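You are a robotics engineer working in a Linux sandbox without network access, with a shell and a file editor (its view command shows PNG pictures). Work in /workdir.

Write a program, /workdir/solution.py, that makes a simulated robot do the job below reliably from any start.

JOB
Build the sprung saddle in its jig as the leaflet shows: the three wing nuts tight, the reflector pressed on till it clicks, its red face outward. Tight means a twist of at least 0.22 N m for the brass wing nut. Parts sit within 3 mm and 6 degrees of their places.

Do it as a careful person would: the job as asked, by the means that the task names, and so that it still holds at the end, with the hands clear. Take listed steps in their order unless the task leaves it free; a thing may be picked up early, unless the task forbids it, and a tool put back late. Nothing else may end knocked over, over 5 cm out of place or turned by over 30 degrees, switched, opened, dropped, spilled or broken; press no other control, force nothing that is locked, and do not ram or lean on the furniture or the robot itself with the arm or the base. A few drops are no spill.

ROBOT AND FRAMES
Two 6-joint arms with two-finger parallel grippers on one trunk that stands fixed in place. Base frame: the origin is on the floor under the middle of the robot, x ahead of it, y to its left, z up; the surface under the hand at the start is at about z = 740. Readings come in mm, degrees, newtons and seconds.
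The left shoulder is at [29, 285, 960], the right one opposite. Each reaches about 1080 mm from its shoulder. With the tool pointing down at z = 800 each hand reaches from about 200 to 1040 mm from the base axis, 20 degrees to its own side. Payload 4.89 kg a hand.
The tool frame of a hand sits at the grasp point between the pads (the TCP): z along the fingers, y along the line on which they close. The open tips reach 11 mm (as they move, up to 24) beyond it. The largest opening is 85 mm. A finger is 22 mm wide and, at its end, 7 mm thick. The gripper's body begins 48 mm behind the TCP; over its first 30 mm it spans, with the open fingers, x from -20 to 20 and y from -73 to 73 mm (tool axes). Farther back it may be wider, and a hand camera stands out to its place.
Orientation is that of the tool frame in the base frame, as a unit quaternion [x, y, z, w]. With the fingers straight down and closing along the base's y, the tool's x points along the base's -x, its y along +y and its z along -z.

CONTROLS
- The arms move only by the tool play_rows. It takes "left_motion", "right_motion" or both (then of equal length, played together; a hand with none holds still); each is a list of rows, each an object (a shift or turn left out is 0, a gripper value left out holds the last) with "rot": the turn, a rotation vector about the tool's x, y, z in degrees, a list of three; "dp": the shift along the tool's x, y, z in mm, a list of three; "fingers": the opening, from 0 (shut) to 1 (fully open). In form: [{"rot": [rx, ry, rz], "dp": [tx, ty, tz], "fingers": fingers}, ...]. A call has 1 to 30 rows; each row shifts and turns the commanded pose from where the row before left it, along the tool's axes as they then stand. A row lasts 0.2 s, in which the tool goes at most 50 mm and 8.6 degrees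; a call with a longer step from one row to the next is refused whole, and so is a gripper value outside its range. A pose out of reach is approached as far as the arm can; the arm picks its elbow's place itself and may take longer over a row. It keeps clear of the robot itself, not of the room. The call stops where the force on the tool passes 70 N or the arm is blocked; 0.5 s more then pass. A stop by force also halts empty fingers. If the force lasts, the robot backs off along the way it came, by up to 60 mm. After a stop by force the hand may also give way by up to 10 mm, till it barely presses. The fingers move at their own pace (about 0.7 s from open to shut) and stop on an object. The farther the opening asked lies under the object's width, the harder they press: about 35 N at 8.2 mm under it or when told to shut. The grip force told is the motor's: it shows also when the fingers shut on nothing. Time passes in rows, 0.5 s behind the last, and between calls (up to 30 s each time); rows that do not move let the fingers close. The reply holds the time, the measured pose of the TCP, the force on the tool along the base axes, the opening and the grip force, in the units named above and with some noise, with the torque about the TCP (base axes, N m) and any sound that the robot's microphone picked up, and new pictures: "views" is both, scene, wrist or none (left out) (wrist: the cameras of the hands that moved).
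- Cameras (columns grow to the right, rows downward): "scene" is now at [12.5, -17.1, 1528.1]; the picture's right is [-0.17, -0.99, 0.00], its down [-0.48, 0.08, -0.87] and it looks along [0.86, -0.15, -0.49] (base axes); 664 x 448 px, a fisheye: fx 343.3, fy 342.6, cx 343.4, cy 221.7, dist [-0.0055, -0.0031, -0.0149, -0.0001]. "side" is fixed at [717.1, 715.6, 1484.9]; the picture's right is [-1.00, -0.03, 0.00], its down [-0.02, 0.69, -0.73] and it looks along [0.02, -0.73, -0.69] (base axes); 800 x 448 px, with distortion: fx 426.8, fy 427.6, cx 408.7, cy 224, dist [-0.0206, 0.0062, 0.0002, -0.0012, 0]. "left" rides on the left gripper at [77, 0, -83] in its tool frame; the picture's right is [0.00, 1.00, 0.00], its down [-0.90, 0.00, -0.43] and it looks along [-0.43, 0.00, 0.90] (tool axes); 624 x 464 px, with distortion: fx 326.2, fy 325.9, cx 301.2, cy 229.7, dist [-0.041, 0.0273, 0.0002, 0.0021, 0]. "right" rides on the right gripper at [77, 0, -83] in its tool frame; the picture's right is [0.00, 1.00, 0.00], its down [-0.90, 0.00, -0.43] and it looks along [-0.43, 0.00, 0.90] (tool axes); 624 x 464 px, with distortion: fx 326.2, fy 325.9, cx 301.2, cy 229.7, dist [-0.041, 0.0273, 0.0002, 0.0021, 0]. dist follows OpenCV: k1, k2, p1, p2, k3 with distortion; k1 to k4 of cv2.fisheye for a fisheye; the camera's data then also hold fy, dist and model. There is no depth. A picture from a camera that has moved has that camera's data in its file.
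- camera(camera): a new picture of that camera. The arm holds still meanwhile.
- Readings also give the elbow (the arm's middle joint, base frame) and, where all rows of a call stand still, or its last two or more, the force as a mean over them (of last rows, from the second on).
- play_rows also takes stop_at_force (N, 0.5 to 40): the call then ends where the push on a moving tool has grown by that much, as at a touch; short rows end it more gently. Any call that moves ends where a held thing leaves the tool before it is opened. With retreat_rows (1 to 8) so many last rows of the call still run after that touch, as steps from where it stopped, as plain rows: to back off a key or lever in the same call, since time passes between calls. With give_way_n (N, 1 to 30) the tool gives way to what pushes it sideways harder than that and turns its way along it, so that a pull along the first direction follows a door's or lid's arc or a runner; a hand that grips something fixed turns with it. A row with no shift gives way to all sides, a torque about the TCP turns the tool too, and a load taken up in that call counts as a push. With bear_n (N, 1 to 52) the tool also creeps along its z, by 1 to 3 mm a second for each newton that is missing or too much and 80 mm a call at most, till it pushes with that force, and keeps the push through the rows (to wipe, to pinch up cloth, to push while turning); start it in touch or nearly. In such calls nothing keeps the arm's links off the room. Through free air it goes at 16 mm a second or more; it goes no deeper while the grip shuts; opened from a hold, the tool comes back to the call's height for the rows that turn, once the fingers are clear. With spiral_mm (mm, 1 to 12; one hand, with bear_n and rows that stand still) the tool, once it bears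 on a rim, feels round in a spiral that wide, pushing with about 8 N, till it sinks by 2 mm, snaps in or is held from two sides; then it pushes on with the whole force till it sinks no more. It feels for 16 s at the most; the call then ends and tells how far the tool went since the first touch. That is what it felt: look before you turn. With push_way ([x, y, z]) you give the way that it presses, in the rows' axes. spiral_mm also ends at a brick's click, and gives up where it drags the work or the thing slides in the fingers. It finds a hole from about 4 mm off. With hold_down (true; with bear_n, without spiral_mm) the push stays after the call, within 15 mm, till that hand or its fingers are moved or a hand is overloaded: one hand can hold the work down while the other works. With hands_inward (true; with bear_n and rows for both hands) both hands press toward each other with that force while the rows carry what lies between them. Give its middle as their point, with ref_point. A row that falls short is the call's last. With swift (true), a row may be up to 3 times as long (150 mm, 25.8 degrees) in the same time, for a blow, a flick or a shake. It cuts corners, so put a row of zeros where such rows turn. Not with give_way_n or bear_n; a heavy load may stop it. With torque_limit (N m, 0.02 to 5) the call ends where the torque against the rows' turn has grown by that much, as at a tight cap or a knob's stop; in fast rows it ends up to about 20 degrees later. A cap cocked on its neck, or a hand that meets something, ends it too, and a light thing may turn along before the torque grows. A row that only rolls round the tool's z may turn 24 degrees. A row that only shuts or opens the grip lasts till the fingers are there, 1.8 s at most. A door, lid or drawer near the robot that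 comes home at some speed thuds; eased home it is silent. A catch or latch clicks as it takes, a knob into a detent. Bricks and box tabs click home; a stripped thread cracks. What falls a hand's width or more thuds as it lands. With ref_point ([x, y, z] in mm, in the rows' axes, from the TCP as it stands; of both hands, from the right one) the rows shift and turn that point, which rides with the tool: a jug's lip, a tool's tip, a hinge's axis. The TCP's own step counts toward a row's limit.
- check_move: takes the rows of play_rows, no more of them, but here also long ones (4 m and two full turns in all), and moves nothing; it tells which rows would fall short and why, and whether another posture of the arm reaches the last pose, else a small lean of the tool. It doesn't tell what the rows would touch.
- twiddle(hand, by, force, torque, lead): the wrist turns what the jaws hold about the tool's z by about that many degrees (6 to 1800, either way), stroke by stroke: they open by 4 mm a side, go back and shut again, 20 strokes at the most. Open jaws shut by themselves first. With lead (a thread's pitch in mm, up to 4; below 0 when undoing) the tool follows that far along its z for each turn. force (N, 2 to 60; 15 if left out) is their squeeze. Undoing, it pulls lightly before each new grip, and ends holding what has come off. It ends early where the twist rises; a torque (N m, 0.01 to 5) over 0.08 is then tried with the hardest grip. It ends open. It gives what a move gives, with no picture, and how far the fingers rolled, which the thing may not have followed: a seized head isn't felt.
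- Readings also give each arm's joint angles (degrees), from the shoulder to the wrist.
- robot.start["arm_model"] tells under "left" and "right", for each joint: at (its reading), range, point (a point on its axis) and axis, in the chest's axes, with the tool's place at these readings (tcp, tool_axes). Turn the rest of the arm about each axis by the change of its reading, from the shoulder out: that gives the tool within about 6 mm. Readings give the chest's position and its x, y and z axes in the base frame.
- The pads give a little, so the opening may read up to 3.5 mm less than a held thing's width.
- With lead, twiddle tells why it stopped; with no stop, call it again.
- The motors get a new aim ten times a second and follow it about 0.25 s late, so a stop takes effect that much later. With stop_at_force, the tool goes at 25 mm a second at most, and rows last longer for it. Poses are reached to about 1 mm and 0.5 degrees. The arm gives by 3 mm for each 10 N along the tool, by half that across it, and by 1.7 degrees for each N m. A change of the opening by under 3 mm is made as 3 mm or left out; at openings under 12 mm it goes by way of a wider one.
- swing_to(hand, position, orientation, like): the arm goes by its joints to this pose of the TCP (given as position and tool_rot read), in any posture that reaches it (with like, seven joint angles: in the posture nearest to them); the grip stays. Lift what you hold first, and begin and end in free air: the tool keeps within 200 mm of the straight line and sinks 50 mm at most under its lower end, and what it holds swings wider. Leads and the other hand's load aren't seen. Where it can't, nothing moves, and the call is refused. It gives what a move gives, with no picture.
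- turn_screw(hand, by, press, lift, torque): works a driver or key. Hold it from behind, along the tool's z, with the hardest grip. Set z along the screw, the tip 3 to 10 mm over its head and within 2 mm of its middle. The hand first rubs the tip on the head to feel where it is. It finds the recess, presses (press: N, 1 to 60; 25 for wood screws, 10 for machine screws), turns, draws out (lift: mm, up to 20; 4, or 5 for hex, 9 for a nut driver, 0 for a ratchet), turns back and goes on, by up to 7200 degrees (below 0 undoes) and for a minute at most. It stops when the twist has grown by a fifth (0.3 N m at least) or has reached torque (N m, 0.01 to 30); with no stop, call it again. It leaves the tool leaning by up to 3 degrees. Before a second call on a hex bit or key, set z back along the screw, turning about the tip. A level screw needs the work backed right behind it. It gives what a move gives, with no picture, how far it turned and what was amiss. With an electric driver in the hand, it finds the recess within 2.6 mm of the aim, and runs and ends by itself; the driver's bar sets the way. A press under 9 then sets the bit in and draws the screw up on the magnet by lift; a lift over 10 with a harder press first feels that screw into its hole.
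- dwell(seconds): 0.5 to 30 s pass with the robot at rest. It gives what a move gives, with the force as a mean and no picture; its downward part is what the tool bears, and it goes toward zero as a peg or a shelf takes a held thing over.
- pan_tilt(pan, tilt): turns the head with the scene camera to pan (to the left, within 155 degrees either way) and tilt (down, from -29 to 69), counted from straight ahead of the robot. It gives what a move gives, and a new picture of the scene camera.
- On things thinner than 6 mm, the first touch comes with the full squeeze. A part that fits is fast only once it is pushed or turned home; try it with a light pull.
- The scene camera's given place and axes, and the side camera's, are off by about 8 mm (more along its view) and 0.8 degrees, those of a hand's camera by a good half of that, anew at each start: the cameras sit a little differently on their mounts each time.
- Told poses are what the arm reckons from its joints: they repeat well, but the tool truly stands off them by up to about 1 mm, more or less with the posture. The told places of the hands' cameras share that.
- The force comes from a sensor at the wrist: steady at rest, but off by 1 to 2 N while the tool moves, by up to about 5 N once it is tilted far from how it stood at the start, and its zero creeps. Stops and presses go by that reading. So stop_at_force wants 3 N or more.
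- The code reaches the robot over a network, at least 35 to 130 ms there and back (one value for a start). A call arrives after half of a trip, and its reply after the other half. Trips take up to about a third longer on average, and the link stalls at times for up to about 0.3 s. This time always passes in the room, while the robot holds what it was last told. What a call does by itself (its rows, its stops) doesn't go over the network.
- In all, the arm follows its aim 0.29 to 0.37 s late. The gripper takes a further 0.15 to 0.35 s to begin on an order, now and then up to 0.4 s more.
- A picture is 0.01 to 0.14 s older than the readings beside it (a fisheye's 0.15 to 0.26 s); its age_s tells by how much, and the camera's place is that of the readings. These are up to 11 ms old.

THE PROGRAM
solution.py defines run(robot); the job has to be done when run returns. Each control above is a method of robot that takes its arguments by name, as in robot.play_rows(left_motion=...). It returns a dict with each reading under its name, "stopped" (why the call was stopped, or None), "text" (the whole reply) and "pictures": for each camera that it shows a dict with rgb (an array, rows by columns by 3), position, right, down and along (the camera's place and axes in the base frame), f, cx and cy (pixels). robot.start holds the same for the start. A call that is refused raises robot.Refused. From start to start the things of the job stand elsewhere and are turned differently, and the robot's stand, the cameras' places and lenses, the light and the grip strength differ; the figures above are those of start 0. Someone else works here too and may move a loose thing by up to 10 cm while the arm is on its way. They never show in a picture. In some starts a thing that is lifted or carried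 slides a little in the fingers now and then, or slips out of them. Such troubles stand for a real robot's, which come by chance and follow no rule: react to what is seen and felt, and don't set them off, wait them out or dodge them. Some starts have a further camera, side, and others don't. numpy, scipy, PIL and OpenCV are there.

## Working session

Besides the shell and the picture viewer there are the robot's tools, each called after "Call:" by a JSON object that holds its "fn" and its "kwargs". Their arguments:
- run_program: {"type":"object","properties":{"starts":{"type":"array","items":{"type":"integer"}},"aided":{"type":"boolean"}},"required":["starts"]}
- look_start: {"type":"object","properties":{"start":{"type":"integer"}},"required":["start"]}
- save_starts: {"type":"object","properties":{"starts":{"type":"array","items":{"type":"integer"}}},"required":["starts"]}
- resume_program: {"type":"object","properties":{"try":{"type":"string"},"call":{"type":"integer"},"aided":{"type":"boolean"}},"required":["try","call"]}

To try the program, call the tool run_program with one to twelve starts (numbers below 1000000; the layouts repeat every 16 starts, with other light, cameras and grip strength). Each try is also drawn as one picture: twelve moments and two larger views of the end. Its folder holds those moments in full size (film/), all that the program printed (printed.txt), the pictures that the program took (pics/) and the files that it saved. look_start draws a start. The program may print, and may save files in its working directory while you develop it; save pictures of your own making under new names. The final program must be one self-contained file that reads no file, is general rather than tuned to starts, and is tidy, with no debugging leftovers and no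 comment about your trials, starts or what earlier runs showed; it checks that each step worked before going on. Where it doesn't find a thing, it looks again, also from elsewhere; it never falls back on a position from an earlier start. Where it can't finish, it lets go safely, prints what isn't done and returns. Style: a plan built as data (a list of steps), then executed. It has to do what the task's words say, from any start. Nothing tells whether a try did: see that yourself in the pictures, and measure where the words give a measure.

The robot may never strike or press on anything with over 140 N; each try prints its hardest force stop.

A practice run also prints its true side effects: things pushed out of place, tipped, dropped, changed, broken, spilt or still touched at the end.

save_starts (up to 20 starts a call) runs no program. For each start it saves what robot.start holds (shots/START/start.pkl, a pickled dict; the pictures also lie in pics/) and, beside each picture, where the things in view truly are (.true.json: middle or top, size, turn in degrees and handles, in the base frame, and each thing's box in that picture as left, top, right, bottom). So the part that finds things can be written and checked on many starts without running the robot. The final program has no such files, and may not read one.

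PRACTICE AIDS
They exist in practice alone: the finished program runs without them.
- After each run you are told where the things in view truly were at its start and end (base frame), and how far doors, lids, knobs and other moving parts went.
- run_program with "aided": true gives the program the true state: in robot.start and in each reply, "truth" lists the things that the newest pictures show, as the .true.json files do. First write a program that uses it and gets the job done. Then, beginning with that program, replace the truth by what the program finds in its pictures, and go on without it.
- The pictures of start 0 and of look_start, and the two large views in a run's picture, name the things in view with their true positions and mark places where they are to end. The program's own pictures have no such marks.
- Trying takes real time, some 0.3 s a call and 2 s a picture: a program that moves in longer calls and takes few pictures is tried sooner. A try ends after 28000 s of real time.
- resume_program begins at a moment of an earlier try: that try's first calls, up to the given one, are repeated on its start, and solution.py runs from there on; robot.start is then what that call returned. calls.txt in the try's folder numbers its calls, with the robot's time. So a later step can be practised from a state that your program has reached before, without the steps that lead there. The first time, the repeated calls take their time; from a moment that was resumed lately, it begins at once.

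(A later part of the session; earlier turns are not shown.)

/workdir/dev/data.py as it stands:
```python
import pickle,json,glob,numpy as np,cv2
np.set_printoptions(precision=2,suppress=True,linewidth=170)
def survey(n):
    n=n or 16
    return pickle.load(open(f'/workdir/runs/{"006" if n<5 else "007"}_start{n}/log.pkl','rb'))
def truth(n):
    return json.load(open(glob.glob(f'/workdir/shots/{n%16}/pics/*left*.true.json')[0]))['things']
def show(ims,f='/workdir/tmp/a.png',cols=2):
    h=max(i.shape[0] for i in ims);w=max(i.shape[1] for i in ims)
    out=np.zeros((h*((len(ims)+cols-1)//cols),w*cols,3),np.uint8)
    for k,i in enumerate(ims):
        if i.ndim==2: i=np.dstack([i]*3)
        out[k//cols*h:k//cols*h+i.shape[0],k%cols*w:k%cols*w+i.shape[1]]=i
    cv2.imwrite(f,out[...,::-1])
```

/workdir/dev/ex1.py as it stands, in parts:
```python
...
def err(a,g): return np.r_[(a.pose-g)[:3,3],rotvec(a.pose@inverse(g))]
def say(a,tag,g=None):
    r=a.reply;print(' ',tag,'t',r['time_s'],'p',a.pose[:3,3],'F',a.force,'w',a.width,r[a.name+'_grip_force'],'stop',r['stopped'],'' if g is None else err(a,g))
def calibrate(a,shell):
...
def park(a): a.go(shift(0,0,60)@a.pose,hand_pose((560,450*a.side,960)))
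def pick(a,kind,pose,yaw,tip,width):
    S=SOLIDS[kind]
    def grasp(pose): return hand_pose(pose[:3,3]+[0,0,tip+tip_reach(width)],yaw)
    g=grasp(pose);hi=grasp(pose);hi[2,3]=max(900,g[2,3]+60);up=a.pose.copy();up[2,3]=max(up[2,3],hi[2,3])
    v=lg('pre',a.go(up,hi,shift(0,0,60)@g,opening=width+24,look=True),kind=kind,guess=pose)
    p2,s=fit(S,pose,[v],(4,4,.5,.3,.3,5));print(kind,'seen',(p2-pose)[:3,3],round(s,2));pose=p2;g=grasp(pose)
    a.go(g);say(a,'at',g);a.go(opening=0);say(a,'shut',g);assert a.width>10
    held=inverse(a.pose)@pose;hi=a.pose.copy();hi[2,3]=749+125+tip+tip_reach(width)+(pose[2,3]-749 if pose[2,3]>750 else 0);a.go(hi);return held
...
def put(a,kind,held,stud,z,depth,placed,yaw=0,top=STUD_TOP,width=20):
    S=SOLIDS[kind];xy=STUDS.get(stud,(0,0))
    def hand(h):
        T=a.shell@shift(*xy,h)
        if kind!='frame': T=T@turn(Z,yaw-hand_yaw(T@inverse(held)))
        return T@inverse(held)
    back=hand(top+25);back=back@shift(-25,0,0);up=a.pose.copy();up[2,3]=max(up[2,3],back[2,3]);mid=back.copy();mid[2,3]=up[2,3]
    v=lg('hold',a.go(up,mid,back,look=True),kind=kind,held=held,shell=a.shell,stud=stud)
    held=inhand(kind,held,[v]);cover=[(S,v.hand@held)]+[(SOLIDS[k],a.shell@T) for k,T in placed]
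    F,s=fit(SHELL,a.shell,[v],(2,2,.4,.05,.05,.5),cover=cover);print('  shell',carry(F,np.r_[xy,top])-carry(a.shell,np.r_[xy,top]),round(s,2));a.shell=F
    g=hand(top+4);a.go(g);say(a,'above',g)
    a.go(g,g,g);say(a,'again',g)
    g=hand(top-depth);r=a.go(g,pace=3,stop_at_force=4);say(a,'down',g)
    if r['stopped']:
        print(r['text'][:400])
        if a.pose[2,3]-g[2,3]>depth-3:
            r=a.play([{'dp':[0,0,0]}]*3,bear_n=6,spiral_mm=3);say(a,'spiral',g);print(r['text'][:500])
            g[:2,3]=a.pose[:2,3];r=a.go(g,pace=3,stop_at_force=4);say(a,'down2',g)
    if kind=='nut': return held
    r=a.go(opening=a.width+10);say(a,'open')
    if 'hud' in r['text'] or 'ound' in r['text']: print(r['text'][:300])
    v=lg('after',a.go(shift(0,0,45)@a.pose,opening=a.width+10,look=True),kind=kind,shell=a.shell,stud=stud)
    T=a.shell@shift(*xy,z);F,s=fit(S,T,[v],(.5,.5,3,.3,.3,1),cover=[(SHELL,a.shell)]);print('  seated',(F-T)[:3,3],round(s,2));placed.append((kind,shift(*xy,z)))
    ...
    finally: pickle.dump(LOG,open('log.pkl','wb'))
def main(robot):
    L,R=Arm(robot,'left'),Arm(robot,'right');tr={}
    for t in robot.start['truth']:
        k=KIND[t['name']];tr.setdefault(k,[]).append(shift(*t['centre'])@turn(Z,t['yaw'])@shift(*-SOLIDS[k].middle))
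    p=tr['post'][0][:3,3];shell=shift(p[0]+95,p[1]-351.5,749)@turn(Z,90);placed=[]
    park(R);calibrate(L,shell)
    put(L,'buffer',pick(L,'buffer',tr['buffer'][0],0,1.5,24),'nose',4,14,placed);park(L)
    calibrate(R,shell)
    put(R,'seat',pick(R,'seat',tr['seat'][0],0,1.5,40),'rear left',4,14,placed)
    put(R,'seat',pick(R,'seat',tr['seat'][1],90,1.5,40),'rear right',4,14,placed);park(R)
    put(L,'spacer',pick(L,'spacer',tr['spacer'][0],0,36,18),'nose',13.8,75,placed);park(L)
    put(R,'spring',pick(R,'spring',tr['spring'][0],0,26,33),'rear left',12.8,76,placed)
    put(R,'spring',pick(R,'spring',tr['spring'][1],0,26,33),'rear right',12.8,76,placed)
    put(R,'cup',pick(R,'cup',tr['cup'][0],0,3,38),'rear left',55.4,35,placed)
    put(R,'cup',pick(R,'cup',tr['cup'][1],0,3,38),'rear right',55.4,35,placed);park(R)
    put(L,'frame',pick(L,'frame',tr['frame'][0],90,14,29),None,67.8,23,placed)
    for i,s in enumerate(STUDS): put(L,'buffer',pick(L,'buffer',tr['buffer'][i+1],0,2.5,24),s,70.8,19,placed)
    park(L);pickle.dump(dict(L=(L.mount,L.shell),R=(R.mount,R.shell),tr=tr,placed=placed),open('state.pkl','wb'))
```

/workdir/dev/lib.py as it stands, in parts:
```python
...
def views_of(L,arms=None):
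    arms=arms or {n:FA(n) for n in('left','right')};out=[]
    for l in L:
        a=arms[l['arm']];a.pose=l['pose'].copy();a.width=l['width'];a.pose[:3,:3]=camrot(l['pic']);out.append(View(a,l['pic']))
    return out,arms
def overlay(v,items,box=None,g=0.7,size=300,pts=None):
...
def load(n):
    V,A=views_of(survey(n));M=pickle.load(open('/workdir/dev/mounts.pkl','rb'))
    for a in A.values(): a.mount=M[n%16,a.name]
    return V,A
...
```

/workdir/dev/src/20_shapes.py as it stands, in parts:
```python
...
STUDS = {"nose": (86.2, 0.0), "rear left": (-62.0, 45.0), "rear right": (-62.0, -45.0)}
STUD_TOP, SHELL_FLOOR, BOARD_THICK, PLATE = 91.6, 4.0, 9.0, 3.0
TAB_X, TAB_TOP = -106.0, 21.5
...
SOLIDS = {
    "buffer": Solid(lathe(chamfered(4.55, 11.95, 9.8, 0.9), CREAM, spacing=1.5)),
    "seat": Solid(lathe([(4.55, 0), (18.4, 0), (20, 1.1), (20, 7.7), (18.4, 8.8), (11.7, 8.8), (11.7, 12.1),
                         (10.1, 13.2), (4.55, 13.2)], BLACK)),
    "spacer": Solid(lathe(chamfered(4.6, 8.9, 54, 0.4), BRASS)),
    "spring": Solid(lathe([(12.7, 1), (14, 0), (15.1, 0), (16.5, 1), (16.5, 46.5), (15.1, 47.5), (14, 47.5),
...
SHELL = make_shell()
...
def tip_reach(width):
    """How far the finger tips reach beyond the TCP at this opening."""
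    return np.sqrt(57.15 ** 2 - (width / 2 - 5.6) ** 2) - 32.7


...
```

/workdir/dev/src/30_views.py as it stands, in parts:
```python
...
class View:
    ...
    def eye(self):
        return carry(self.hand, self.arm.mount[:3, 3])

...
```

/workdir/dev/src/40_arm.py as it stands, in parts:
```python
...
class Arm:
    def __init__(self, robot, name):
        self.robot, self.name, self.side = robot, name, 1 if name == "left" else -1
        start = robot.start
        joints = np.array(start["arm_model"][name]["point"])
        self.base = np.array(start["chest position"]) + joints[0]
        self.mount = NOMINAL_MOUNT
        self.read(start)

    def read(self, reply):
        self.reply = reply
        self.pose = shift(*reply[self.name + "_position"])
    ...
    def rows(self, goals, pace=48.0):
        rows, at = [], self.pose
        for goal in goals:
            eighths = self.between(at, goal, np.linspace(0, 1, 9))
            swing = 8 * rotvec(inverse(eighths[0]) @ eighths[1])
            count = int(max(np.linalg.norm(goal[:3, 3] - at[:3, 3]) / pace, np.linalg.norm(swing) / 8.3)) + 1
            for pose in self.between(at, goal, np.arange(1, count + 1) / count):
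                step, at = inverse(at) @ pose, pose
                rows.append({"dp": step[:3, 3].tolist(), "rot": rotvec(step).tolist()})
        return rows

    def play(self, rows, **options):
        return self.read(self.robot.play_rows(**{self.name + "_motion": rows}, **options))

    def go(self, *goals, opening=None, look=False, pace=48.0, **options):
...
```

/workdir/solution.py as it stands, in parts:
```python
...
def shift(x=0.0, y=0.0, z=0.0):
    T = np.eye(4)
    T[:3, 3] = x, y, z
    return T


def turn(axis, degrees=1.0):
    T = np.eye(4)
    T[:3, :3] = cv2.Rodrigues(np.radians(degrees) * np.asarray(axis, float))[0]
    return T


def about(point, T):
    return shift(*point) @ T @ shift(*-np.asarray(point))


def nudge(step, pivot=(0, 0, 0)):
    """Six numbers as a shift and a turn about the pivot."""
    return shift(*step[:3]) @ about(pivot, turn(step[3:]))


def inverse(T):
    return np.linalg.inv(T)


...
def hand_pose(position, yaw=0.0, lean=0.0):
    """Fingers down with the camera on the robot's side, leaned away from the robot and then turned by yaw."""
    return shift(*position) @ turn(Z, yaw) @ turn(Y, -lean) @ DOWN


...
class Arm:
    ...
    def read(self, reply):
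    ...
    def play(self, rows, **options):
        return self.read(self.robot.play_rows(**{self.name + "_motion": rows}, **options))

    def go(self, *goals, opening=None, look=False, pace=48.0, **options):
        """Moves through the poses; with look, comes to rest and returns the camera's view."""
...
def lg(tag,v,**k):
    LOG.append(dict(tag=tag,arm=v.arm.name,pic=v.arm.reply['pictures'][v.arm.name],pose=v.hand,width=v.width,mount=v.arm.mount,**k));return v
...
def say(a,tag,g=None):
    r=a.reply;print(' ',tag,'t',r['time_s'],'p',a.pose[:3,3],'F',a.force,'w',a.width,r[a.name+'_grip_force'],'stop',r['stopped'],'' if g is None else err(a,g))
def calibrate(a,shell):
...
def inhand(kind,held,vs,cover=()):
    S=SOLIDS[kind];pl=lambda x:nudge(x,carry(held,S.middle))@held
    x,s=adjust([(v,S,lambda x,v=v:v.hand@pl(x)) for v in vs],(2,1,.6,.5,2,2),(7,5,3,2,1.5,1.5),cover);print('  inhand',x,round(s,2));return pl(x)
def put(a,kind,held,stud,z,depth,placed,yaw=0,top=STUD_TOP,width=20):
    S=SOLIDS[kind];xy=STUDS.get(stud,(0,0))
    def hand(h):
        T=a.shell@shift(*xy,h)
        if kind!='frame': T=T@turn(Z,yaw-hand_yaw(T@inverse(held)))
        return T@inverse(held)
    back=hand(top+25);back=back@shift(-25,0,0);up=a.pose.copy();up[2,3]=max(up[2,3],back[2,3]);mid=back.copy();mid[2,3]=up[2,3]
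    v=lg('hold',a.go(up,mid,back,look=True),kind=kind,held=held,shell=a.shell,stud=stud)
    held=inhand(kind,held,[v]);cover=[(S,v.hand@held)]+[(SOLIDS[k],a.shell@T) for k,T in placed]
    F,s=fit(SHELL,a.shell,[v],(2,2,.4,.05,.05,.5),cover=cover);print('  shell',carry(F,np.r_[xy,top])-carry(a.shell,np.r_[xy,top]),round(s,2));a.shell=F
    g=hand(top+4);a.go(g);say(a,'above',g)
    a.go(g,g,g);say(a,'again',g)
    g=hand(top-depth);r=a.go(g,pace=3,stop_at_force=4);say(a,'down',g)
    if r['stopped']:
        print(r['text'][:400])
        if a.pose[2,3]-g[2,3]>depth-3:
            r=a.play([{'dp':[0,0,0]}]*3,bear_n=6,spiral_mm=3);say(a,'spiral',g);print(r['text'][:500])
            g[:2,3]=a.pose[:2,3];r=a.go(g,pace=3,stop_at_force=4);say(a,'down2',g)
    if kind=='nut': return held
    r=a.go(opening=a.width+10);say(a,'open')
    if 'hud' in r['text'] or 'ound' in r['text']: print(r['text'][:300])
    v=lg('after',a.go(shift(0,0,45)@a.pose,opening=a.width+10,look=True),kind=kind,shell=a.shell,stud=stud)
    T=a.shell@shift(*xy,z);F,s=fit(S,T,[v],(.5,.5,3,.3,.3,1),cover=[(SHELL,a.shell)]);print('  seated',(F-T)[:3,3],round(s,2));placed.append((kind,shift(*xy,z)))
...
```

View /workdir/tmp/a.png

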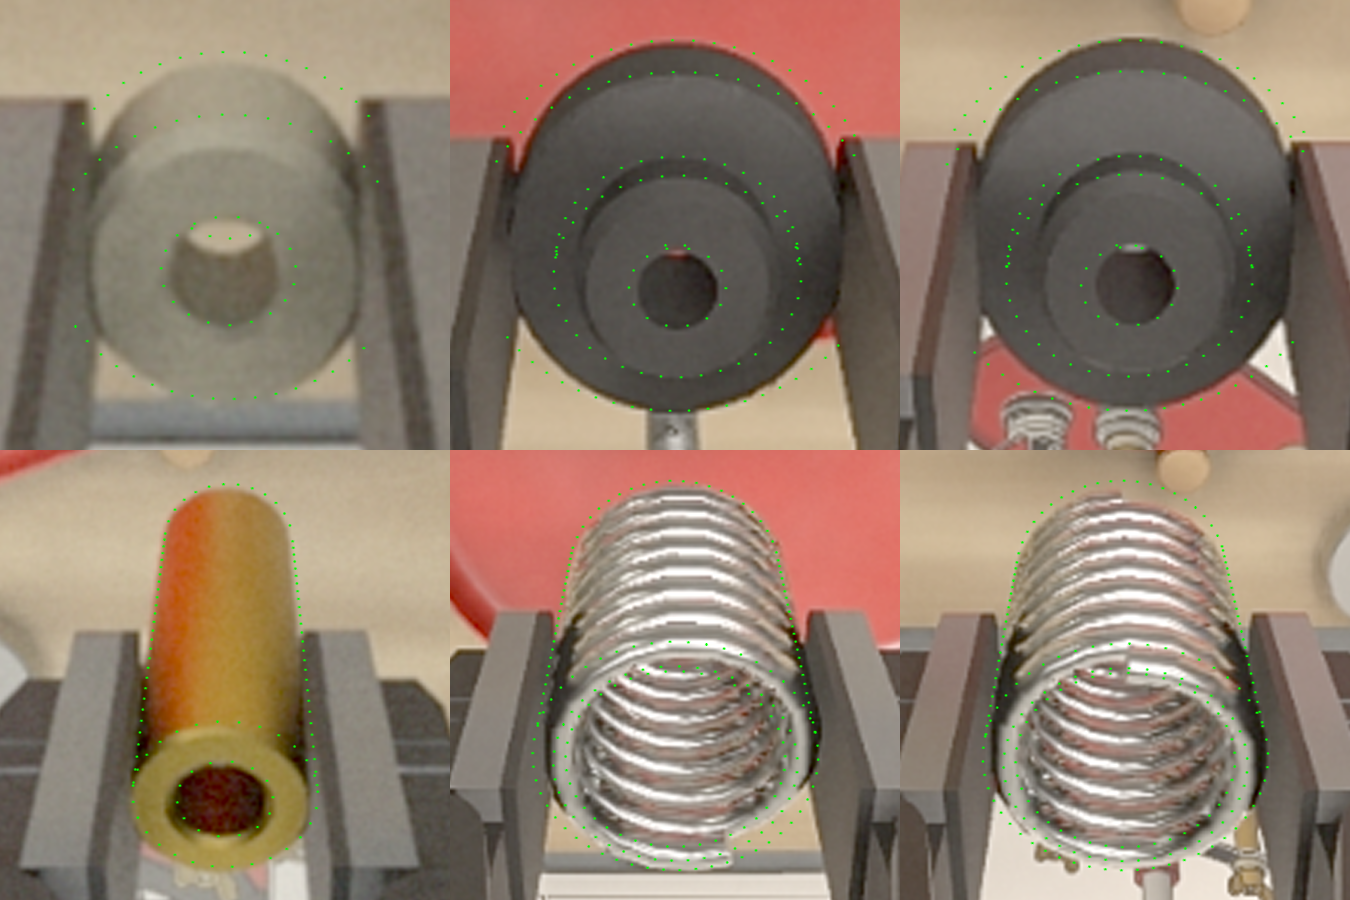

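```bash
cd /workdir && tail -4 runs/009_start18/calls.txt; sed -i 's/STUD_TOP, SHELL_FLOOR, BOARD_THICK, PLATE = 91.6, 4.0/STUD_TOP, SHELL_FLOOR, BOARD_THICK, PLATE = 91.6, 3.0/' dev/src/20_shapes.py
python - <<'EOF'
import pickle,numpy as np
L=pickle.load(open('/workdir/runs/009_start18/log.pkl','rb'))
st={l['arm']:(l['mount'],l['shell']) for l in L if l['tag']=='after'}
s=open('/workdir/dev/ex1.py').read()
s=s[:s.index('def main(')]
s=s.replace("def pick(a,kind,pose,yaw,tip,width):","def pick(a,kind,pose,yaw,tip,width,lean=0,grip=0):")
s=s.replace("def grasp(pose): return hand_pose(pose[:3,3]+[0,0,tip+tip_reach(width)],yaw)","def grasp(pose): return hand_pose(pose[:3,3]+[0,0,tip+(2 if lean else 0)],yaw,lean)@shift(5 if lean else 0,0,-tip_reach(width))")
s=s.replace("a.go(opening=0);say(a,'shut',g)","a.go(opening=grip);say(a,'shut',g)").replace("print(r['text'][:400])","pass").replace(";print(r['text'][:500])",";print(r['stopped'])").replace("r['stopped'],''","(r['stopped'] or '')[:20],''")
s=s.replace("hi[2,3]=max(900,","hi[2,3]=max(890,")
s+='''
ST=%r
def setup(robot):
    L,R=Arm(robot,'left'),Arm(robot,'right')
    for a in (L,R): a.mount,a.shell=map(np.array,ST[a.name])
    return L,R
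def at(kind,x,y,z,yaw=0): return shift(x,y,z)@turn(Z,yaw)@shift(*-SOLIDS[kind].middle)
'''%{k:[m.round(5).tolist() for m in v] for k,v in st.items()}
open('/workdir/dev/exbase.py','w').write(s)
open('/workdir/dev/ex2.py','w').write('''
def main(robot):
    L,R=setup(robot);placed=[]
    R.go(shift(0,0,60)@R.pose,hand_pose((780,-200,920)));R.go(look=True);cmd=R.pose.copy();rng=np.random.default_rng(0)
    for d in [(0,0,0),(0,0,0),(.3,0,0),(.3,0,0),(.3,0,0),(-.3,0,0),(-.3,0,0),(0,.5,0),(0,.5,0),(0,-1,0),(0,0,1),(20,0,0),(0,0,0),(-20,0,0),(0,0,0),(0,30,0),(0,0,0),(0,-30,0),(0,0,0),(0,0,-30),(0,0,0),(0,0,30),(0,0,0)]:
        R.play([{'dp':list(d)}]);cmd=cmd@shift(*d);print(d,err(R,cmd))
    put(R,'cup',pick(R,'cup',at('cup',806,-312,755),0,3,38),'rear right',55,35,placed)
    put(R,'cup',pick(R,'cup',at('cup',954,-31,755),25,3,38,22),'rear left',55,35,placed,yaw=25);park(R)
    put(L,'frame',pick(L,'frame',at('frame',902,229,766,90),90,14,29),None,67,23,placed)
    for p,s in zip([(629,302,745),(760,161,754),(780,204,754)],STUDS): put(L,'buffer',pick(L,'buffer',at('buffer',*p),0,2.5,24,0,22.4),s,70,19,placed,yaw=0)
    park(L)
''')
EOF
cat dev/src/*.py dev/exbase.py dev/ex2.py > solution.py; python -c "import solution"
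```

```text
76 186.6 s play_rows
77 187.9 s play_rows
78 189.3 s play_rows
79 190.8 s play_rows
```

Call:
{"fn": "resume_program", "kwargs": {"try": "009_start18", "call": 78, "aided": true}}

```text
start 18: the program crashed; ended at 303 s after 71 calls; force stops 0; side effects: saddle buffer is still touched; picture: runs/010_start18/film.png
truly, at the start (base frame, mm): rubber spring seat middle [578.0, -284.0, 746.0], turned 91.0 degrees; coil spring middle [855.0, -243.0, 773.0], turned 23.0 degrees; spring cup middle [954.0, -31.0, 755.0], turned -29.0 degrees; rubber spring seat middle [772.0, -493.0, 746.0], turned -105.0 degrees; coil spring middle [792.0, -430.0, 773.0], turned 179.0 degrees; spring cup middle [806.0, -312.0, 755.0], turned -177.0 degrees; cream rubber buffer middle [710.0, 136.0, 754.0], turned -55.0 degrees; cream rubber buffer middle [629.0, 302.0, 745.0], turned 125.0 degrees; cream rubber buffer middle [760.0, 161.0, 754.0], turned -172.0 degrees; cream rubber buffer middle [780.0, 204.0, 754.0], turned -169.0 degrees; brass nose spacer middle [802.0, 346.0, 776.0], turned -86.0 degrees; black saddle frame middle [902.0, 229.0, 766.0], turned -90.0 degrees; seat post middle [735.0, 305.0, 801.0], turned -90.0 degrees; red post collar middle [625.0, 162.0, 747.0], turned -32.0 degrees; brass wing nut middle [718.0, -389.0, 760.0], turned 33.0 degrees; brass wing nut middle [884.0, -404.0, 760.0], turned 106.0 degrees
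truly, at the end (base frame, mm): rubber spring seat middle [786.0, -109.0, 758.0], turned 90.0 degrees; coil spring middle [786.0, -109.0, 784.0], turned 21.0 degrees; spring cup middle [786.0, -109.0, 810.0], turned -27.0 degrees; rubber spring seat middle [876.0, -109.0, 758.0], turned 165.0 degrees; coil spring middle [876.0, -109.0, 784.0], turned 179.0 degrees; spring cup middle [875.0, -109.0, 810.0], turned -176.0 degrees; cream rubber buffer middle [831.0, 39.0, 757.0], turned -57.0 degrees; cream rubber buffer middle [831.0, 39.0, 825.0], turned 125.0 degrees; cream rubber buffer middle [809.0, -97.0, 877.0], turned -172.0 degrees; cream rubber buffer middle [780.0, 204.0, 754.0], turned -169.0 degrees; brass nose spacer middle [831.0, 39.0, 789.0], turned -82.0 degrees; black saddle frame middle [831.0, -55.0, 833.0], turned -90.0 degrees; seat post middle [735.0, 305.0, 801.0], turned -90.0 degrees; red post collar middle [625.0, 162.0, 747.0], turned -32.0 degrees; brass wing nut middle [718.0, -389.0, 760.0], turned 33.0 degrees; brass wing nut middle [884.0, -404.0, 760.0], turned 106.0 degrees
 [830.9 -47.6 881.5] F [ 0.1  0.  -2.6] w 29.6 41.3 stop  [-0.21 -0.64 -0.73 -0.01 -0.07 -0.31]
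  again t 268.8 p [831.8 -46.5 882.9] F [ 0.1  0.4 -2.7] w 29.6 41.5 stop  [ 0.69  0.46  0.67  0.15 -0.07  0.18]
  down t 271.5 p [830.6 -47.7 855. ] F [ 0.1  0.8 -2.2] w 29.6 41.5 stop  [-0.47 -0.8  -0.23 -0.25  0.01  0.18]
  open t 273.0 p [830.7 -47.7 855. ] F [-0.2  0.3 -0.3] w 40.0 0.1 stop  
  seated [-0.37 -0.81  0.24] 0.75
buffer seen [-0.34  0.56 -0.14] 0.65
  at t 280.4 p [628.4 301.8 766.4] F [ 0.   0.4 -0.2] w 46.8 0.0 stop  [-0.26 -0.76 -0.15  0.    0.   -0.23]
  shut t 281.9 p [628.5 302.4 766.4] F [ 0.   0.4 -0.6] w 23.2 4.4 stop  [-0.16 -0.16 -0.15  0.23  0.11 -0.23]
  inhand [-1.3  -0.19  0.24  0.01 -1.74  0.02] 0.66
  shell [-0.12 -0.22 -0.03] 0.52
  above t 287.5 p [830.6  38.9 870.9] F [ 0.2  0.2 -0.5] w 23.2 4.0 stop  [ 0.01 -0.49 -0.44 -0.37 -0.21  0.01]
  again t 288.8 p [830.7  39.3 871.9] F [-0.2  0.8 -0.3] w 23.2 4.3 stop  [ 0.11 -0.09  0.56  0.09 -0.21 -0.  ]
  down t 291.2 p [830.9  39.5 848.2] F [0.  0.3 0.3] w 24.0 6.6 stop  [ 0.35  0.06 -0.14  0.09  0.25 -0.  ]
  open t 292.5 p [830.9  39.5 848.1] F [-0.4  0.3  0.2] w 34.4 0.1 stop  
  seated [-0.4   0.15 -0.12] 0.7
buffer seen [-0.45  0.15 -0.17] 0.6
  at t 297.4 p [758.9 161.  776. ] F [ 0.   0.6 -0.1] w 48.4 0.2 stop  [-0.65 -0.15  0.48 -0.46  0.   -0.11]
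  shut t 299.0 p [758.9 161.2 775.8] F [-0.4  0.4 -0.1] w 23.2 2.4 stop  [-0.65  0.05  0.28 -0.46  0.   -0.11]
Traceback (most recent call last):
  File "solution.py", line 587, in run
    try: main(robot)
         ~~~~^^^^^^^
  File "solution.py", line 605, in main
    for p,s in zip([(629,302,745),(760,161,754),(780,204,754)],STUDS): put(L,'buffer',pick(L,'buffer',at('buffer',*p),0,2.5,24,0,22.4),s,70,19,placed,yaw=0)
                                                                       ~~~^^^^^^^^^^^^^^^^^^^^^^^^^^^^^^^^^^^^^^^^^^^^^^^^^^^^^^^^^^^^^^^^^^^^^^^^^^^^^^^^^^
  File "solution.py", line 570, in put
    v=lg('hold',a.go(up,mid,back,look=True),kind=kind,held=held,shell=a.shell,stud=stud)
                ~~~~^^^^^^^^^^^^^^^^^^^^^^^
  File "solution.py", line 529, in go
    raise Trouble(f"the {self.name} hand did not get where it was sent")
<run_path>.Trouble: the left hand did not get where it was sent
```

```bash
cd /workdir; head -52 runs/010_start18/printed.txt | cut -c1-150; tail -3 runs/010_start18/calls.txt
```

```text
(0, 0, 0) [ 0.    0.    0.1  -0.07 -0.2   0.02]
(0, 0, 0) [ 0.    0.    0.   -0.07 -0.2   0.02]
(0.3, 0, 0) [ 0.3   0.    0.1  -0.07 -0.2   0.02]
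(0.3, 0, 0) [ 0.6   0.   -0.   -0.07 -0.09  0.02]
(0.3, 0, 0) [ 0.1   0.2   0.2  -0.07 -0.2   0.02]
(-0.3, 0, 0) [-0.2   0.2   0.1  -0.07 -0.09  0.02]
(-0.3, 0, 0) [ 0.5   0.3   0.1  -0.07 -0.09  0.02]
(0, 0.5, 0) [ 0.4  -0.3   0.1  -0.07 -0.2   0.02]
(0, 0.5, 0) [ 0.1   0.    0.1  -0.07 -0.09  0.02]
(0, -1, 0) [ 0.4  -0.1   0.3  -0.07 -0.2   0.02]
(0, 0, 1) [ 0.3  -0.1   0.2  -0.07 -0.09  0.02]
(20, 0, 0) [ 0.   -0.33  0.07 -0.07 -0.2   0.02]
(0, 0, 0) [-0.1  -0.23  0.27 -0.07 -0.2   0.02]
(-20, 0, 0) [-0.3   0.   -0.5  -0.07 -0.09  0.02]
(0, 0, 0) [-0.3   0.   -0.2  -0.07 -0.2   0.02]
(0, 30, 0) [-0.09  0.2   0.42 -0.19 -0.09  0.02]
(0, 0, 0) [ 0.01  0.1   0.22 -0.07 -0.2   0.02]
(0, -30, 0) [-0.1   0.2  -0.1   0.04 -0.2   0.02]
(0, 0, 0) [-0.1   0.2  -0.2  -0.07 -0.2   0.02]
(0, 0, -30) [ 0.26  0.08  0.4  -0.07 -0.2   0.02]
(0, 0, 0) [ 0.26  0.08  0.1  -0.07 -0.2   0.02]
(0, 0, 30) [ 0.    0.1  -0.1  -0.07 -0.09  0.02]
(0, 0, 0) [-0.1   0.1   0.1  -0.07 -0.2   0.02]
cup seen [-0.32  0.3  -0.06] 0.48
  at t 218.4 p [ 806.1 -311.2  774.6] F [ 0.5 -0.3  0.6] w 62.0 0.1 stop  [ 0.42  0.5   0.   -0.11 -0.11 -0.34]
  shut t 220.8 p [ 806.  -311.3  774.5] F [ 0.2 -0.1  0.2] w 38.0 41.7 stop  [ 0.32  0.4  -0.1  -0.11 -0.11 -0.34]
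  inhand [-0.31  0.25 -0.36 -0.1  -0.76  0.05] 0.63
  shell [ 0.02 -0.14 -0.18] 0.54
  above t 225.7 p [ 876.7 -108.7  871.3] F [ 0.4  0.2 -0.6] w 38.0 41.4 stop  [ 0.63  0.26  1.19  0.42 -0.43  0.11]
  again t 227.1 p [ 875.7 -109.1  868.9] F [ 0.2  0.  -0.4] w 38.0 41.3 stop  [-0.37 -0.14 -1.21 -0.15  0.26  0.12]
  down t 230.5 p [ 875.8 -109.1  831.1] F [-0.4 -0.2 -0.2] w 38.0 41.7 stop  [-0.12 -0.16 -0.01 -0.16  0.26 -0.34]
  open t 231.8 p [ 875.9 -109.1  831.2] F [-0.3 -0.3  0. ] w 47.6 0.0 stop  
  seated [-0.27 -0.03 -0.9 ] 0.41
cup seen [-0.24 -0.2   0.05] 0.76
  at t 237.1 p [941.9 -36.6 773.2] F [ 0.  -0.3  0.4] w 61.6 0.0 stop  [ 0.1   0.18  0.03  0.31 -0.14  0.23]
  shut t 239.4 p [942.1 -36.  774.2] F [ 0.7 -1.2  2.9] w 37.6 40.9 stop  [ 0.3   0.78  1.03  0.22 -0.16  0.1 ]
  inhand [-0.52  0.58  0.05  0.02 -0.62 -0.17] 0.71
  shell [-0.35  0.01  0.24] 0.43
  above t 244.1 p [ 773.7 -114.6  870.3] F [0.7 0.2 0. ] w 37.6 41.8 stop  [-0.1  -0.34 -0.39 -0.14 -0.43 -0.03]
  again t 245.4 p [ 774.2 -114.   870.6] F [ 0.3 -0.2  0.1] w 37.6 40.9 stop  [ 0.4   0.26 -0.09 -0.07  0.3   0.01]
  down t 248.8 p [ 774.4 -114.1  832. ] F [0.  0.  0.4] w 37.6 41.6 stop  [ 0.76  0.15  0.31 -0.08 -0.19 -0.  ]
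  open t 250.1 p [ 774.4 -114.1  832. ] F [-0.3 -0.2  0.6] w 47.6 0.1 stop  
  seated [ 0.41 -0.14 -0.32] 0.67
frame seen [0.05 0.54 0.32] 0.75
  at t 260.2 p [902.  235.8 787.6] F [0.  0.8 0.2] w 52.8 0.0 stop  [-0.05 -0.64  0.53  0.08 -0.24  0.  ]
  shut t 262.2 p [901.9 236.  787.4] F [-0.7  0.9  0. ] w 29.6 41.7 stop  [-0.15 -0.44  0.33 -0.   -0.16  0.  ]
  inhand [ 0.13  0.13 -0.31 -0.05  0.04  0.04] 0.65
  shell [ 0.12  0.12 -0.03] 0.68
  above t 267.4 p [830.9 -47.6 881.5] F [ 0.1  0.  -2.6] w 29.6 41.3 stop  [-0.21 -0.64 -0.73 -0.01 -0.07 -0.31]
  again t 268.8 p [831.8 -46.5 882.9] F [ 0.1  0.4 -2.7] w 29.6 41.5 stop  [ 0.69  0.46  0.67  0.15 -0.07  0.18]
  down t 271.5 p [830.6 -47.7 855. ] F [ 0.1  0.8 -2.2] w 29.6 41.5 stop  [-0.47 -0.8  -0.23 -0.25  0.01  0.18]
  open t 273.0 p [830.7 -47.7 855. ] F [-0.2  0.3 -0.3] w 40.0 0.1 stop  
147 299.0 s play_rows
148 300.4 s play_rows
149 302.6 s play_rows
```

```bash
cd /workdir && sed -n '140,146p' runs/010_start18/calls.txt; python - <<'EOF'
p='/workdir/dev/src/40_arm.py';s=open(p).read()
s=s.replace('''        self.read(start)

''','''        self.read(start)
        self.aim = self.pose

''')
s=s.replace("rows, at = [], self.pose","rows, at = [], self.aim")
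s=s.replace('''        return self.read(self.robot.play_rows(**{self.name + "_motion": rows}, **options))
''','''        """Plays rows and keeps track of the commanded pose, from which the next rows will count."""
        reply = self.read(self.robot.play_rows(**{self.name + "_motion": rows}, **options))
        for row in rows:
            self.aim = self.aim @ nudge([*row.get("dp", (0, 0, 0)), *row.get("rot", (0, 0, 0))])
        if reply["stopped"] or "views" in options or "bear_n" in options:
            self.aim = self.pose
        return reply
''')
open(p,'w').write(s)
import pickle,numpy as np,re
L=pickle.load(open('/workdir/runs/010_start18/log.pkl','rb'))
st={l['arm']:(l['mount'],l['shell']) for l in L if l['tag']=='after'}
s=open('/workdir/dev/exbase.py').read()
s=re.sub(r'\nST=.*\n','\nST=%r\n'%{k:[m.round(5).tolist() for m in v] for k,v in st.items()},s)
s=s.replace("    a.go(g,g,g);say(a,'again',g)\n","").replace("if kind=='nut': return held","if kind in('nut','reflector'): return held").replace("if a.pose[2,3]-g[2,3]>depth-3:","if kind not in('nut','reflector') and a.pose[2,3]-g[2,3]>depth-3:")
s=s.replace("'F',a.force,","'F',a.force,'M',r[a.name+'_ft_torque'],")
open('/workdir/dev/exbase.py','w').write(s)
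open('/workdir/dev/ex3.py','w').write('''
def main(robot):
    L,R=setup(robot);placed=[('frame',shift(0,0,67)),('buffer',shift(*STUDS['nose'],70))]
    park(L)
    held=pick(R,'nut',at('nut',718,-389,760,33),33,2,19)
    g=hand_pose((620,-20,900),0);R.go(g);v=lg('hold',R.go(look=True),kind='nut',held=held);held=inhand('nut',held,[v])
    g[2,3]-=(g@held)[2,3]-740;R.go(shift(0,0,8)@g);R.go(shift(0,0,-2)@g,pace=3,stop_at_force=3);say(R,'set',g);R.go(opening=40);T=R.pose@held;park(R)
    held=pick(L,'nut',T,0,2,19)
    held=put(L,'nut',held,'nose',80,8,placed,yaw=0)
    a=L;print('nut foot over shell',(inverse(a.shell)@a.pose@held)[:3,3],held[:3,3])
    c=held[:3,3]*[1,1,0]
    def roll(deg,n,**k):
        T=about(c,turn(Z,deg/n))@shift(0,0,k.pop('lead',0)*deg/n/360)
        return a.play([{'dp':T[:3,3].tolist(),'rot':[0,0,deg/n]}]*n,**k)
    r=roll(120,6,bear_n=4);say(a,'turn');print(r['text'][-300:]);lg('t',a.go(look=True))
    a.go(opening=48);say(a,'open');lg('t',a.go(look=True));roll(-180,8);c=c*0
    for i in range(22):
        a.go(opening=0);say(a,'shut');r=roll(180,9,lead=1.25,torque_limit=0.3);say(a,'turn %d'%i)
        if r['stopped']:
            print(r['stopped']);a.go();say(a,'rest');lg('t',a.go(look=True));break
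        a.go(opening=48);roll(-180,8)
        if i%4==0: lg('t',a.go(look=True))
    a.go(opening=48);lg('t',a.go(shift(0,0,50)@a.pose,look=True))
''')
EOF
cat dev/src/*.py dev/exbase.py dev/ex3.py > solution.py; python -c "import solution"
```

```text
140 287.5 s play_rows
141 288.8 s play_rows
142 291.2 s play_rows
143 292.5 s play_rows
144 293.9 s play_rows
145 296.3 s play_rows
146 297.4 s play_rows
```

Call:
{"fn": "resume_program", "kwargs": {"try": "010_start18", "call": 144, "aided": true}}

```text
start 18: the program ran to its end; ended at 443 s after 76 calls; force stops 0; side effects: none; picture: runs/011_start18/film.png
truly, at the start (base frame, mm): rubber spring seat middle [578.0, -284.0, 746.0], turned 91.0 degrees; coil spring middle [855.0, -243.0, 773.0], turned 23.0 degrees; spring cup middle [954.0, -31.0, 755.0], turned -29.0 degrees; rubber spring seat middle [772.0, -493.0, 746.0], turned -105.0 degrees; coil spring middle [792.0, -430.0, 773.0], turned 179.0 degrees; spring cup middle [806.0, -312.0, 755.0], turned -177.0 degrees; cream rubber buffer middle [710.0, 136.0, 754.0], turned -55.0 degrees; cream rubber buffer middle [629.0, 302.0, 745.0], turned 125.0 degrees; cream rubber buffer middle [760.0, 161.0, 754.0], turned -172.0 degrees; cream rubber buffer middle [780.0, 204.0, 754.0], turned -169.0 degrees; brass nose spacer middle [802.0, 346.0, 776.0], turned -86.0 degrees; black saddle frame middle [902.0, 229.0, 766.0], turned -90.0 degrees; seat post middle [735.0, 305.0, 801.0], turned -90.0 degrees; red post collar middle [625.0, 162.0, 747.0], turned -32.0 degrees; brass wing nut middle [718.0, -389.0, 760.0], turned 33.0 degrees; brass wing nut middle [884.0, -404.0, 760.0], turned 106.0 degrees
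truly, at the end (base frame, mm): rubber spring seat middle [786.0, -108.0, 758.0], turned 90.0 degrees; coil spring middle [786.0, -108.0, 784.0], turned 21.0 degrees; spring cup middle [786.0, -108.0, 810.0], turned -27.0 degrees; rubber spring seat middle [876.0, -108.0, 758.0], turned 165.0 degrees; coil spring middle [876.0, -108.0, 784.0], turned 179.0 degrees; spring cup middle [875.0, -109.0, 810.0], turned -176.0 degrees; cream rubber buffer middle [830.0, 40.0, 757.0], turned -57.0 degrees; cream rubber buffer middle [830.0, 39.0, 825.0], turned 122.0 degrees; cream rubber buffer middle [760.0, 161.0, 754.0], turned -172.0 degrees; cream rubber buffer middle [780.0, 204.0, 754.0], turned -169.0 degrees; brass nose spacer middle [830.0, 39.0, 789.0], turned -82.0 degrees; black saddle frame middle [830.0, -54.0, 833.0], turned -90.0 degrees; seat post middle [735.0, 305.0, 801.0], turned -90.0 degrees; red post collar middle [625.0, 162.0, 747.0], turned -32.0 degrees; brass wing nut middle [831.0, 40.0, 841.0], turned -41.0 degrees; brass wing nut middle [884.0, -404.0, 760.0], turned 106.0 degrees
  turn 0 t 342.5 p [830.9  38.9 860.8] F [ 0.  -2.  -0.1] M [-0.28, -0.07, 0.01] w 18.8 42.2 stop  
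  shut t 349.8 p [831.3  39.5 861. ] F [-0.4  0.6 -0.2] M [-0.16, -0.05, -0.02] w 18.8 42.1 stop  
  turn 1 t 352.4 p [830.8  38.9 860.5] F [-1.5  1.1  1.9] M [-0.13, -0.13, 0.03] w 18.8 41.7 stop  
  shut t 358.5 p [831.   39.2 860.2] F [-0.5  0.  -0.3] M [-0.05, -0.06, -0.03] w 18.8 42.0 stop  
  turn 2 t 361.0 p [830.9  39.5 859.5] F [-1.3  0.7  0.1] M [-0.08, -0.16, 0.02] w 18.8 42.1 stop  
  shut t 367.1 p [831.   39.3 859.1] F [ 0.1 -0.1 -0.2] M [-0.06, -0.04, -0.02] w 18.8 41.7 stop  
  turn 3 t 369.7 p [831.   39.5 858.4] F [-0.8  0.4 -0.3] M [-0.08, 0.06, 0.02] w 18.8 42.0 stop  
  shut t 375.1 p [831.1  39.9 858.6] F [-0.4  2.   0.4] M [-0.12, -0.02, -0.03] w 18.8 41.5 stop  
  turn 4 t 377.7 p [830.8  39.4 857.9] F [-0.9  0.6  0.3] M [-0.08, 0.01, 0.04] w 18.8 41.2 stop  
  shut t 384.3 p [831.3  39.3 857.3] F [ 0.1  0.  -0.3] M [-0.02, 0.04, 0.0] w 18.8 41.6 stop  
  turn 5 t 386.9 p [831.1  39.2 856.7] F [-1.3  0.7 -0.4] M [-0.07, -0.1, 0.04] w 18.8 41.4 stop  
  shut t 392.8 p [831.2  39.4 856.4] F [0.1 0.  0. ] M [-0.04, 0.02, -0.03] w 18.8 42.1 stop  
  turn 6 t 395.3 p [831.1  39.3 855.7] F [-0.6  0.6 -0.4] M [-0.13, 0.01, 0.01] w 18.8 41.8 stop  
  shut t 401.1 p [831.1  39.5 855.5] F [ 0.1  0.4 -0.4] M [-0.09, 0.01, -0.02] w 18.8 42.1 stop  
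  turn 7 t 403.6 p [831.4  39.3 855. ] F [-1.2  0.7 -0.6] M [-0.04, -0.1, 0.02] w 18.8 42.1 stop  
  shut t 409.5 p [831.5  39.5 855. ] F [-0.2  0.1 -0.1] M [-0.05, -0.02, 0.01] w 18.8 41.7 stop  
  turn 8 t 412.1 p [831.2  39.5 854.1] F [-0.1  0.1  2.4] M [-0.07, 0.04, 0.03] w 18.8 41.8 stop  
  shut t 418.7 p [831.2  39.6 854.1] F [-0.6  0.7  0.6] M [-0.14, -0.02, -0.04] w 18.8 42.4 stop  
  turn 9 t 421.7 p [831.   39.5 854. ] F [-0.3  0.4  2.6] M [-0.07, 0.03, 0.02] w 18.8 42.4 stop  
  shut t 426.9 p [830.6  39.8 854.3] F [-1.9  1.6  3. ] M [-0.06, -0.01, -0.04] w 18.8 41.8 stop  
  turn 10 t 429.5 p [830.6  39.4 854.2] F [-4.4  1.6  3.7] M [-0.11, -0.05, 0.03] w 18.8 41.9 stop  
  shut t 435.6 p [831.   39.6 853.8] F [-1.9  1.4  4.5] M [-0.1, 0.04, -0.02] w 18.8 41.6 stop  
  turn 11 t 437.9 p [831.3  39.1 853.9] F [-0.6  1.6  0.9] M [-0.1, 0.02, -0.25] w 17.6 41.2 stop stopped in row 7 (le 
stopped in row 7 (left hand): the torque grew by the amount asked; the commanded pose is now the measured one
  rest t 438.8 p [831.3  39.1 853.9] F [-0.5  1.5  0.3] M [-0.06, 0.04, -0.09] w 17.6 41.6 stop
```

```bash
cd /workdir; head -28 runs/011_start18/printed.txt | cut -c1-190; cat > /tmp/t.py <<'EOF'
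exec(open('/workdir/dev/lib.py').read())
L=pickle.load(open('runs/011_start18/log.pkl','rb'))
ims=[]
for l in L:
    V,A=views_of([l]);v=V[0];v.arm.mount=l['mount']
    if l['tag']=='hold': ims.append(overlay(v,[(SOLIDS[l['kind']],v.hand@l['held'])],size=400,g=0.5))
    if l['tag']=='t': ims.append(overlay(v,[(SHELL,np.eye(4))],box=(305,280,110),size=400,g=0.6))
show(ims,cols=3)
EOF
python /tmp/t.py
```

```text
nut seen [-0.16 -0.02 -0.02] 0.7
  at t 301.4 p [ 718.1 -389.4  775.7] F [0.1 0.5 0.3] M [-0.08, 0.02, 0.03] w 43.6 0.1 stop  [ 0.26 -0.38  0.41 -0.08 -0.14  0.35]
  shut t 303.2 p [ 717.5 -389.6  775.3] F [-0.1  0.1 -0.1] M [-0.02, -0.01, 0.0] w 18.8 42.1 stop  [-0.34 -0.58  0.01 -0.08 -0.14  0.35]
  inhand [ 0.13 -0.31  0.19  0.24 -0.92  0.57] 0.62
  set t 311.1 p [621.  -20.5 766.4] F [0.  0.  0.7] M [0.01, -0.01, 0.02] w 18.8 41.7 stop stopped in row 4 (ri [ 1.   -0.5  -0.12 -0.34 -0.34 -0.11]
nut seen [-0.34  0.12 -0.02] 0.68
  at t 321.1 p [622.2 -20.7 766.6] F [ 0.2  0.7 -0.4] M [-0.12, 0.02, 0.01] w 44.4 0.1 stop  [ 0.77 -0.16  0.42  0.11 -0.34 -0.23]
  shut t 322.7 p [622.3 -20.5 766.4] F [ 0.5  0.8 -0.3] M [-0.1, 0.07, 0.01] w 18.8 41.4 stop  [ 0.87  0.04  0.22  0.11 -0.46 -0.23]
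  inhand [-0.83  0.01  0.3   0.07  0.76  0.17] 0.62
  shell [-0.24 -0.35  0.04] 0.53
  above t 327.9 p [831.8  39.2 871.3] F [ 0.1  0.6 -0.8] M [-0.09, 0.03, -0.01] w 18.8 41.8 stop  [ 0.28  0.34 -0.18  0.14 -0.14  0.23]
  down t 329.8 p [831.8  39.1 863.9] F [0.1 0.2 0.2] M [-0.09, 0.0, 0.01] w 18.8 41.6 stop stopped in row 5 (le [ 0.3   0.21  4.42  0.14 -0.14  0.23]
nut foot over shell [86.48 -0.36 88.02] [ 0.4  -0.09 26.82]
  turn t 331.8 p [831.   38.6 863.1] F [-0.4  0.7  2.5] M [-0.1, -0.03, 0.04] w 18.8 42.2 stop  
.0
right_joint angles: [-19.0, 4.8, 0.0, 113.0, 117.8, 90.0, -19.0]
right_elbow: [96.0, -424.9, 1384.0]
left joints allow a turn about the tool's z of: [70.0, -270.0]
chest position: [-0.1, 0.0, 960.0]
chest axes: [[1.0, 0.0, 0.0001], [0.0, 1.0, 0.0], [-0.0001, 0.0, 1.0]]
head pan, tilt: [4.1, 55.9]
  open t 334.5 p [831.   38.6 861.2] F [0.2 0.4 0.3] M [-0.09, 0.04, -0.01] w 47.6 0.0 stop  
  shut t 339.9 p [831.5  39.6 861.8] F [-0.2  0.6 -0.4] M [-0.09, 0.0, -0.02] w 18.8 42.0 stop  
  turn 0 t 342.5 p [830.9  38.9 860.8] F [ 0.  -2.  -0.1] M [-0.28, -0.07, 0.01] w 18.8 42.2 stop  
  shut t 349.8 p [831.3  39.5 861. ] F [-0.4  0.6 -0.2] M [-0.16, -0.05, -0.02] w 18.8 42.1 stop  
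  turn 1 t 352.4 p [830.8  38.9 860.5] F [-1.5  1.1  1.9] M [-0.13, -0.13, 0.03] w 18.8 41.7 stop  
  shut t 358.5 p [831.   39.2 860.2] F [-0.5  0.  -0.3] M [-0.05, -0.06, -0.03] w 18.8 42.0 stop  
  turn 2 t 361.0 p [830.9  39.5 859.5] F [-1.3  0.7  0.1] M [-0.08, -0.16, 0.02] w 18.8 42.1 stop  
```

View /workdir/tmp/a.png

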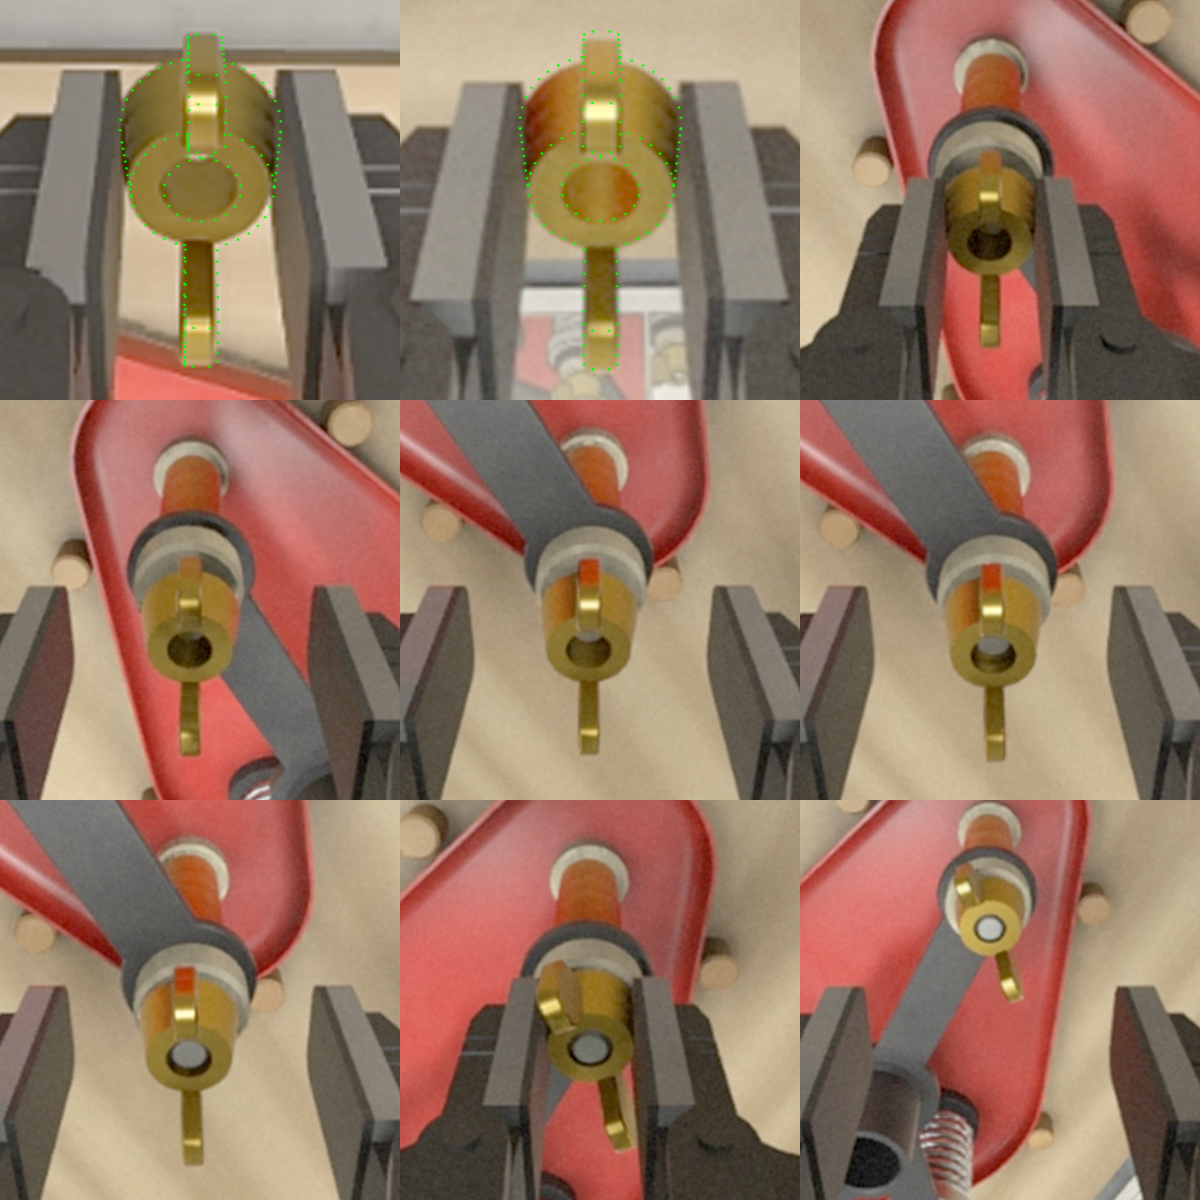

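```bash
cd /workdir && grep -n "42[69]\.\|43[0-9]\." runs/011_start18/calls.txt; cat > dev/ex4.py <<'EOF'

def main(robot):
    L,R=setup(robot);a=L
    def roll(deg,n,**k): return a.play([{'rot':[0,0,deg/n]}]*n+[{'dp':[0,0,0]}]*k.pop('still',0),**k)
    a.go(opening=50);roll(-270,12);a.play([{'dp':[0,0,-4]}]);lg('t',a.go(look=True));a.go(opening=0);say(a,'shut')
    for i in range(28):
        r=roll(10,2,still=2);print(i*10+10,r['left_ft_torque'],a.force,a.width,r['left_joint angles'][6],r['stopped'],[l for l in r['text'].split('\n') if 'sound' in l or 'heard' in l])
        if i in(12,27): lg('t',a.go(look=True))
    a.go(opening=50);lg('t',a.go(shift(0,0,50)@a.pose,look=True));print(r.keys())
EOF
cat dev/src/*.py dev/exbase.py dev/ex4.py > solution.py; python -c "import solution"
```

```text
211:211 426.9 s play_rows
212:212 429.5 s play_rows
213:213 431.5 s play_rows
214:214 433.8 s play_rows
215:215 435.6 s play_rows
216:216 437.9 s play_rows
217:217 438.8 s play_rows
```

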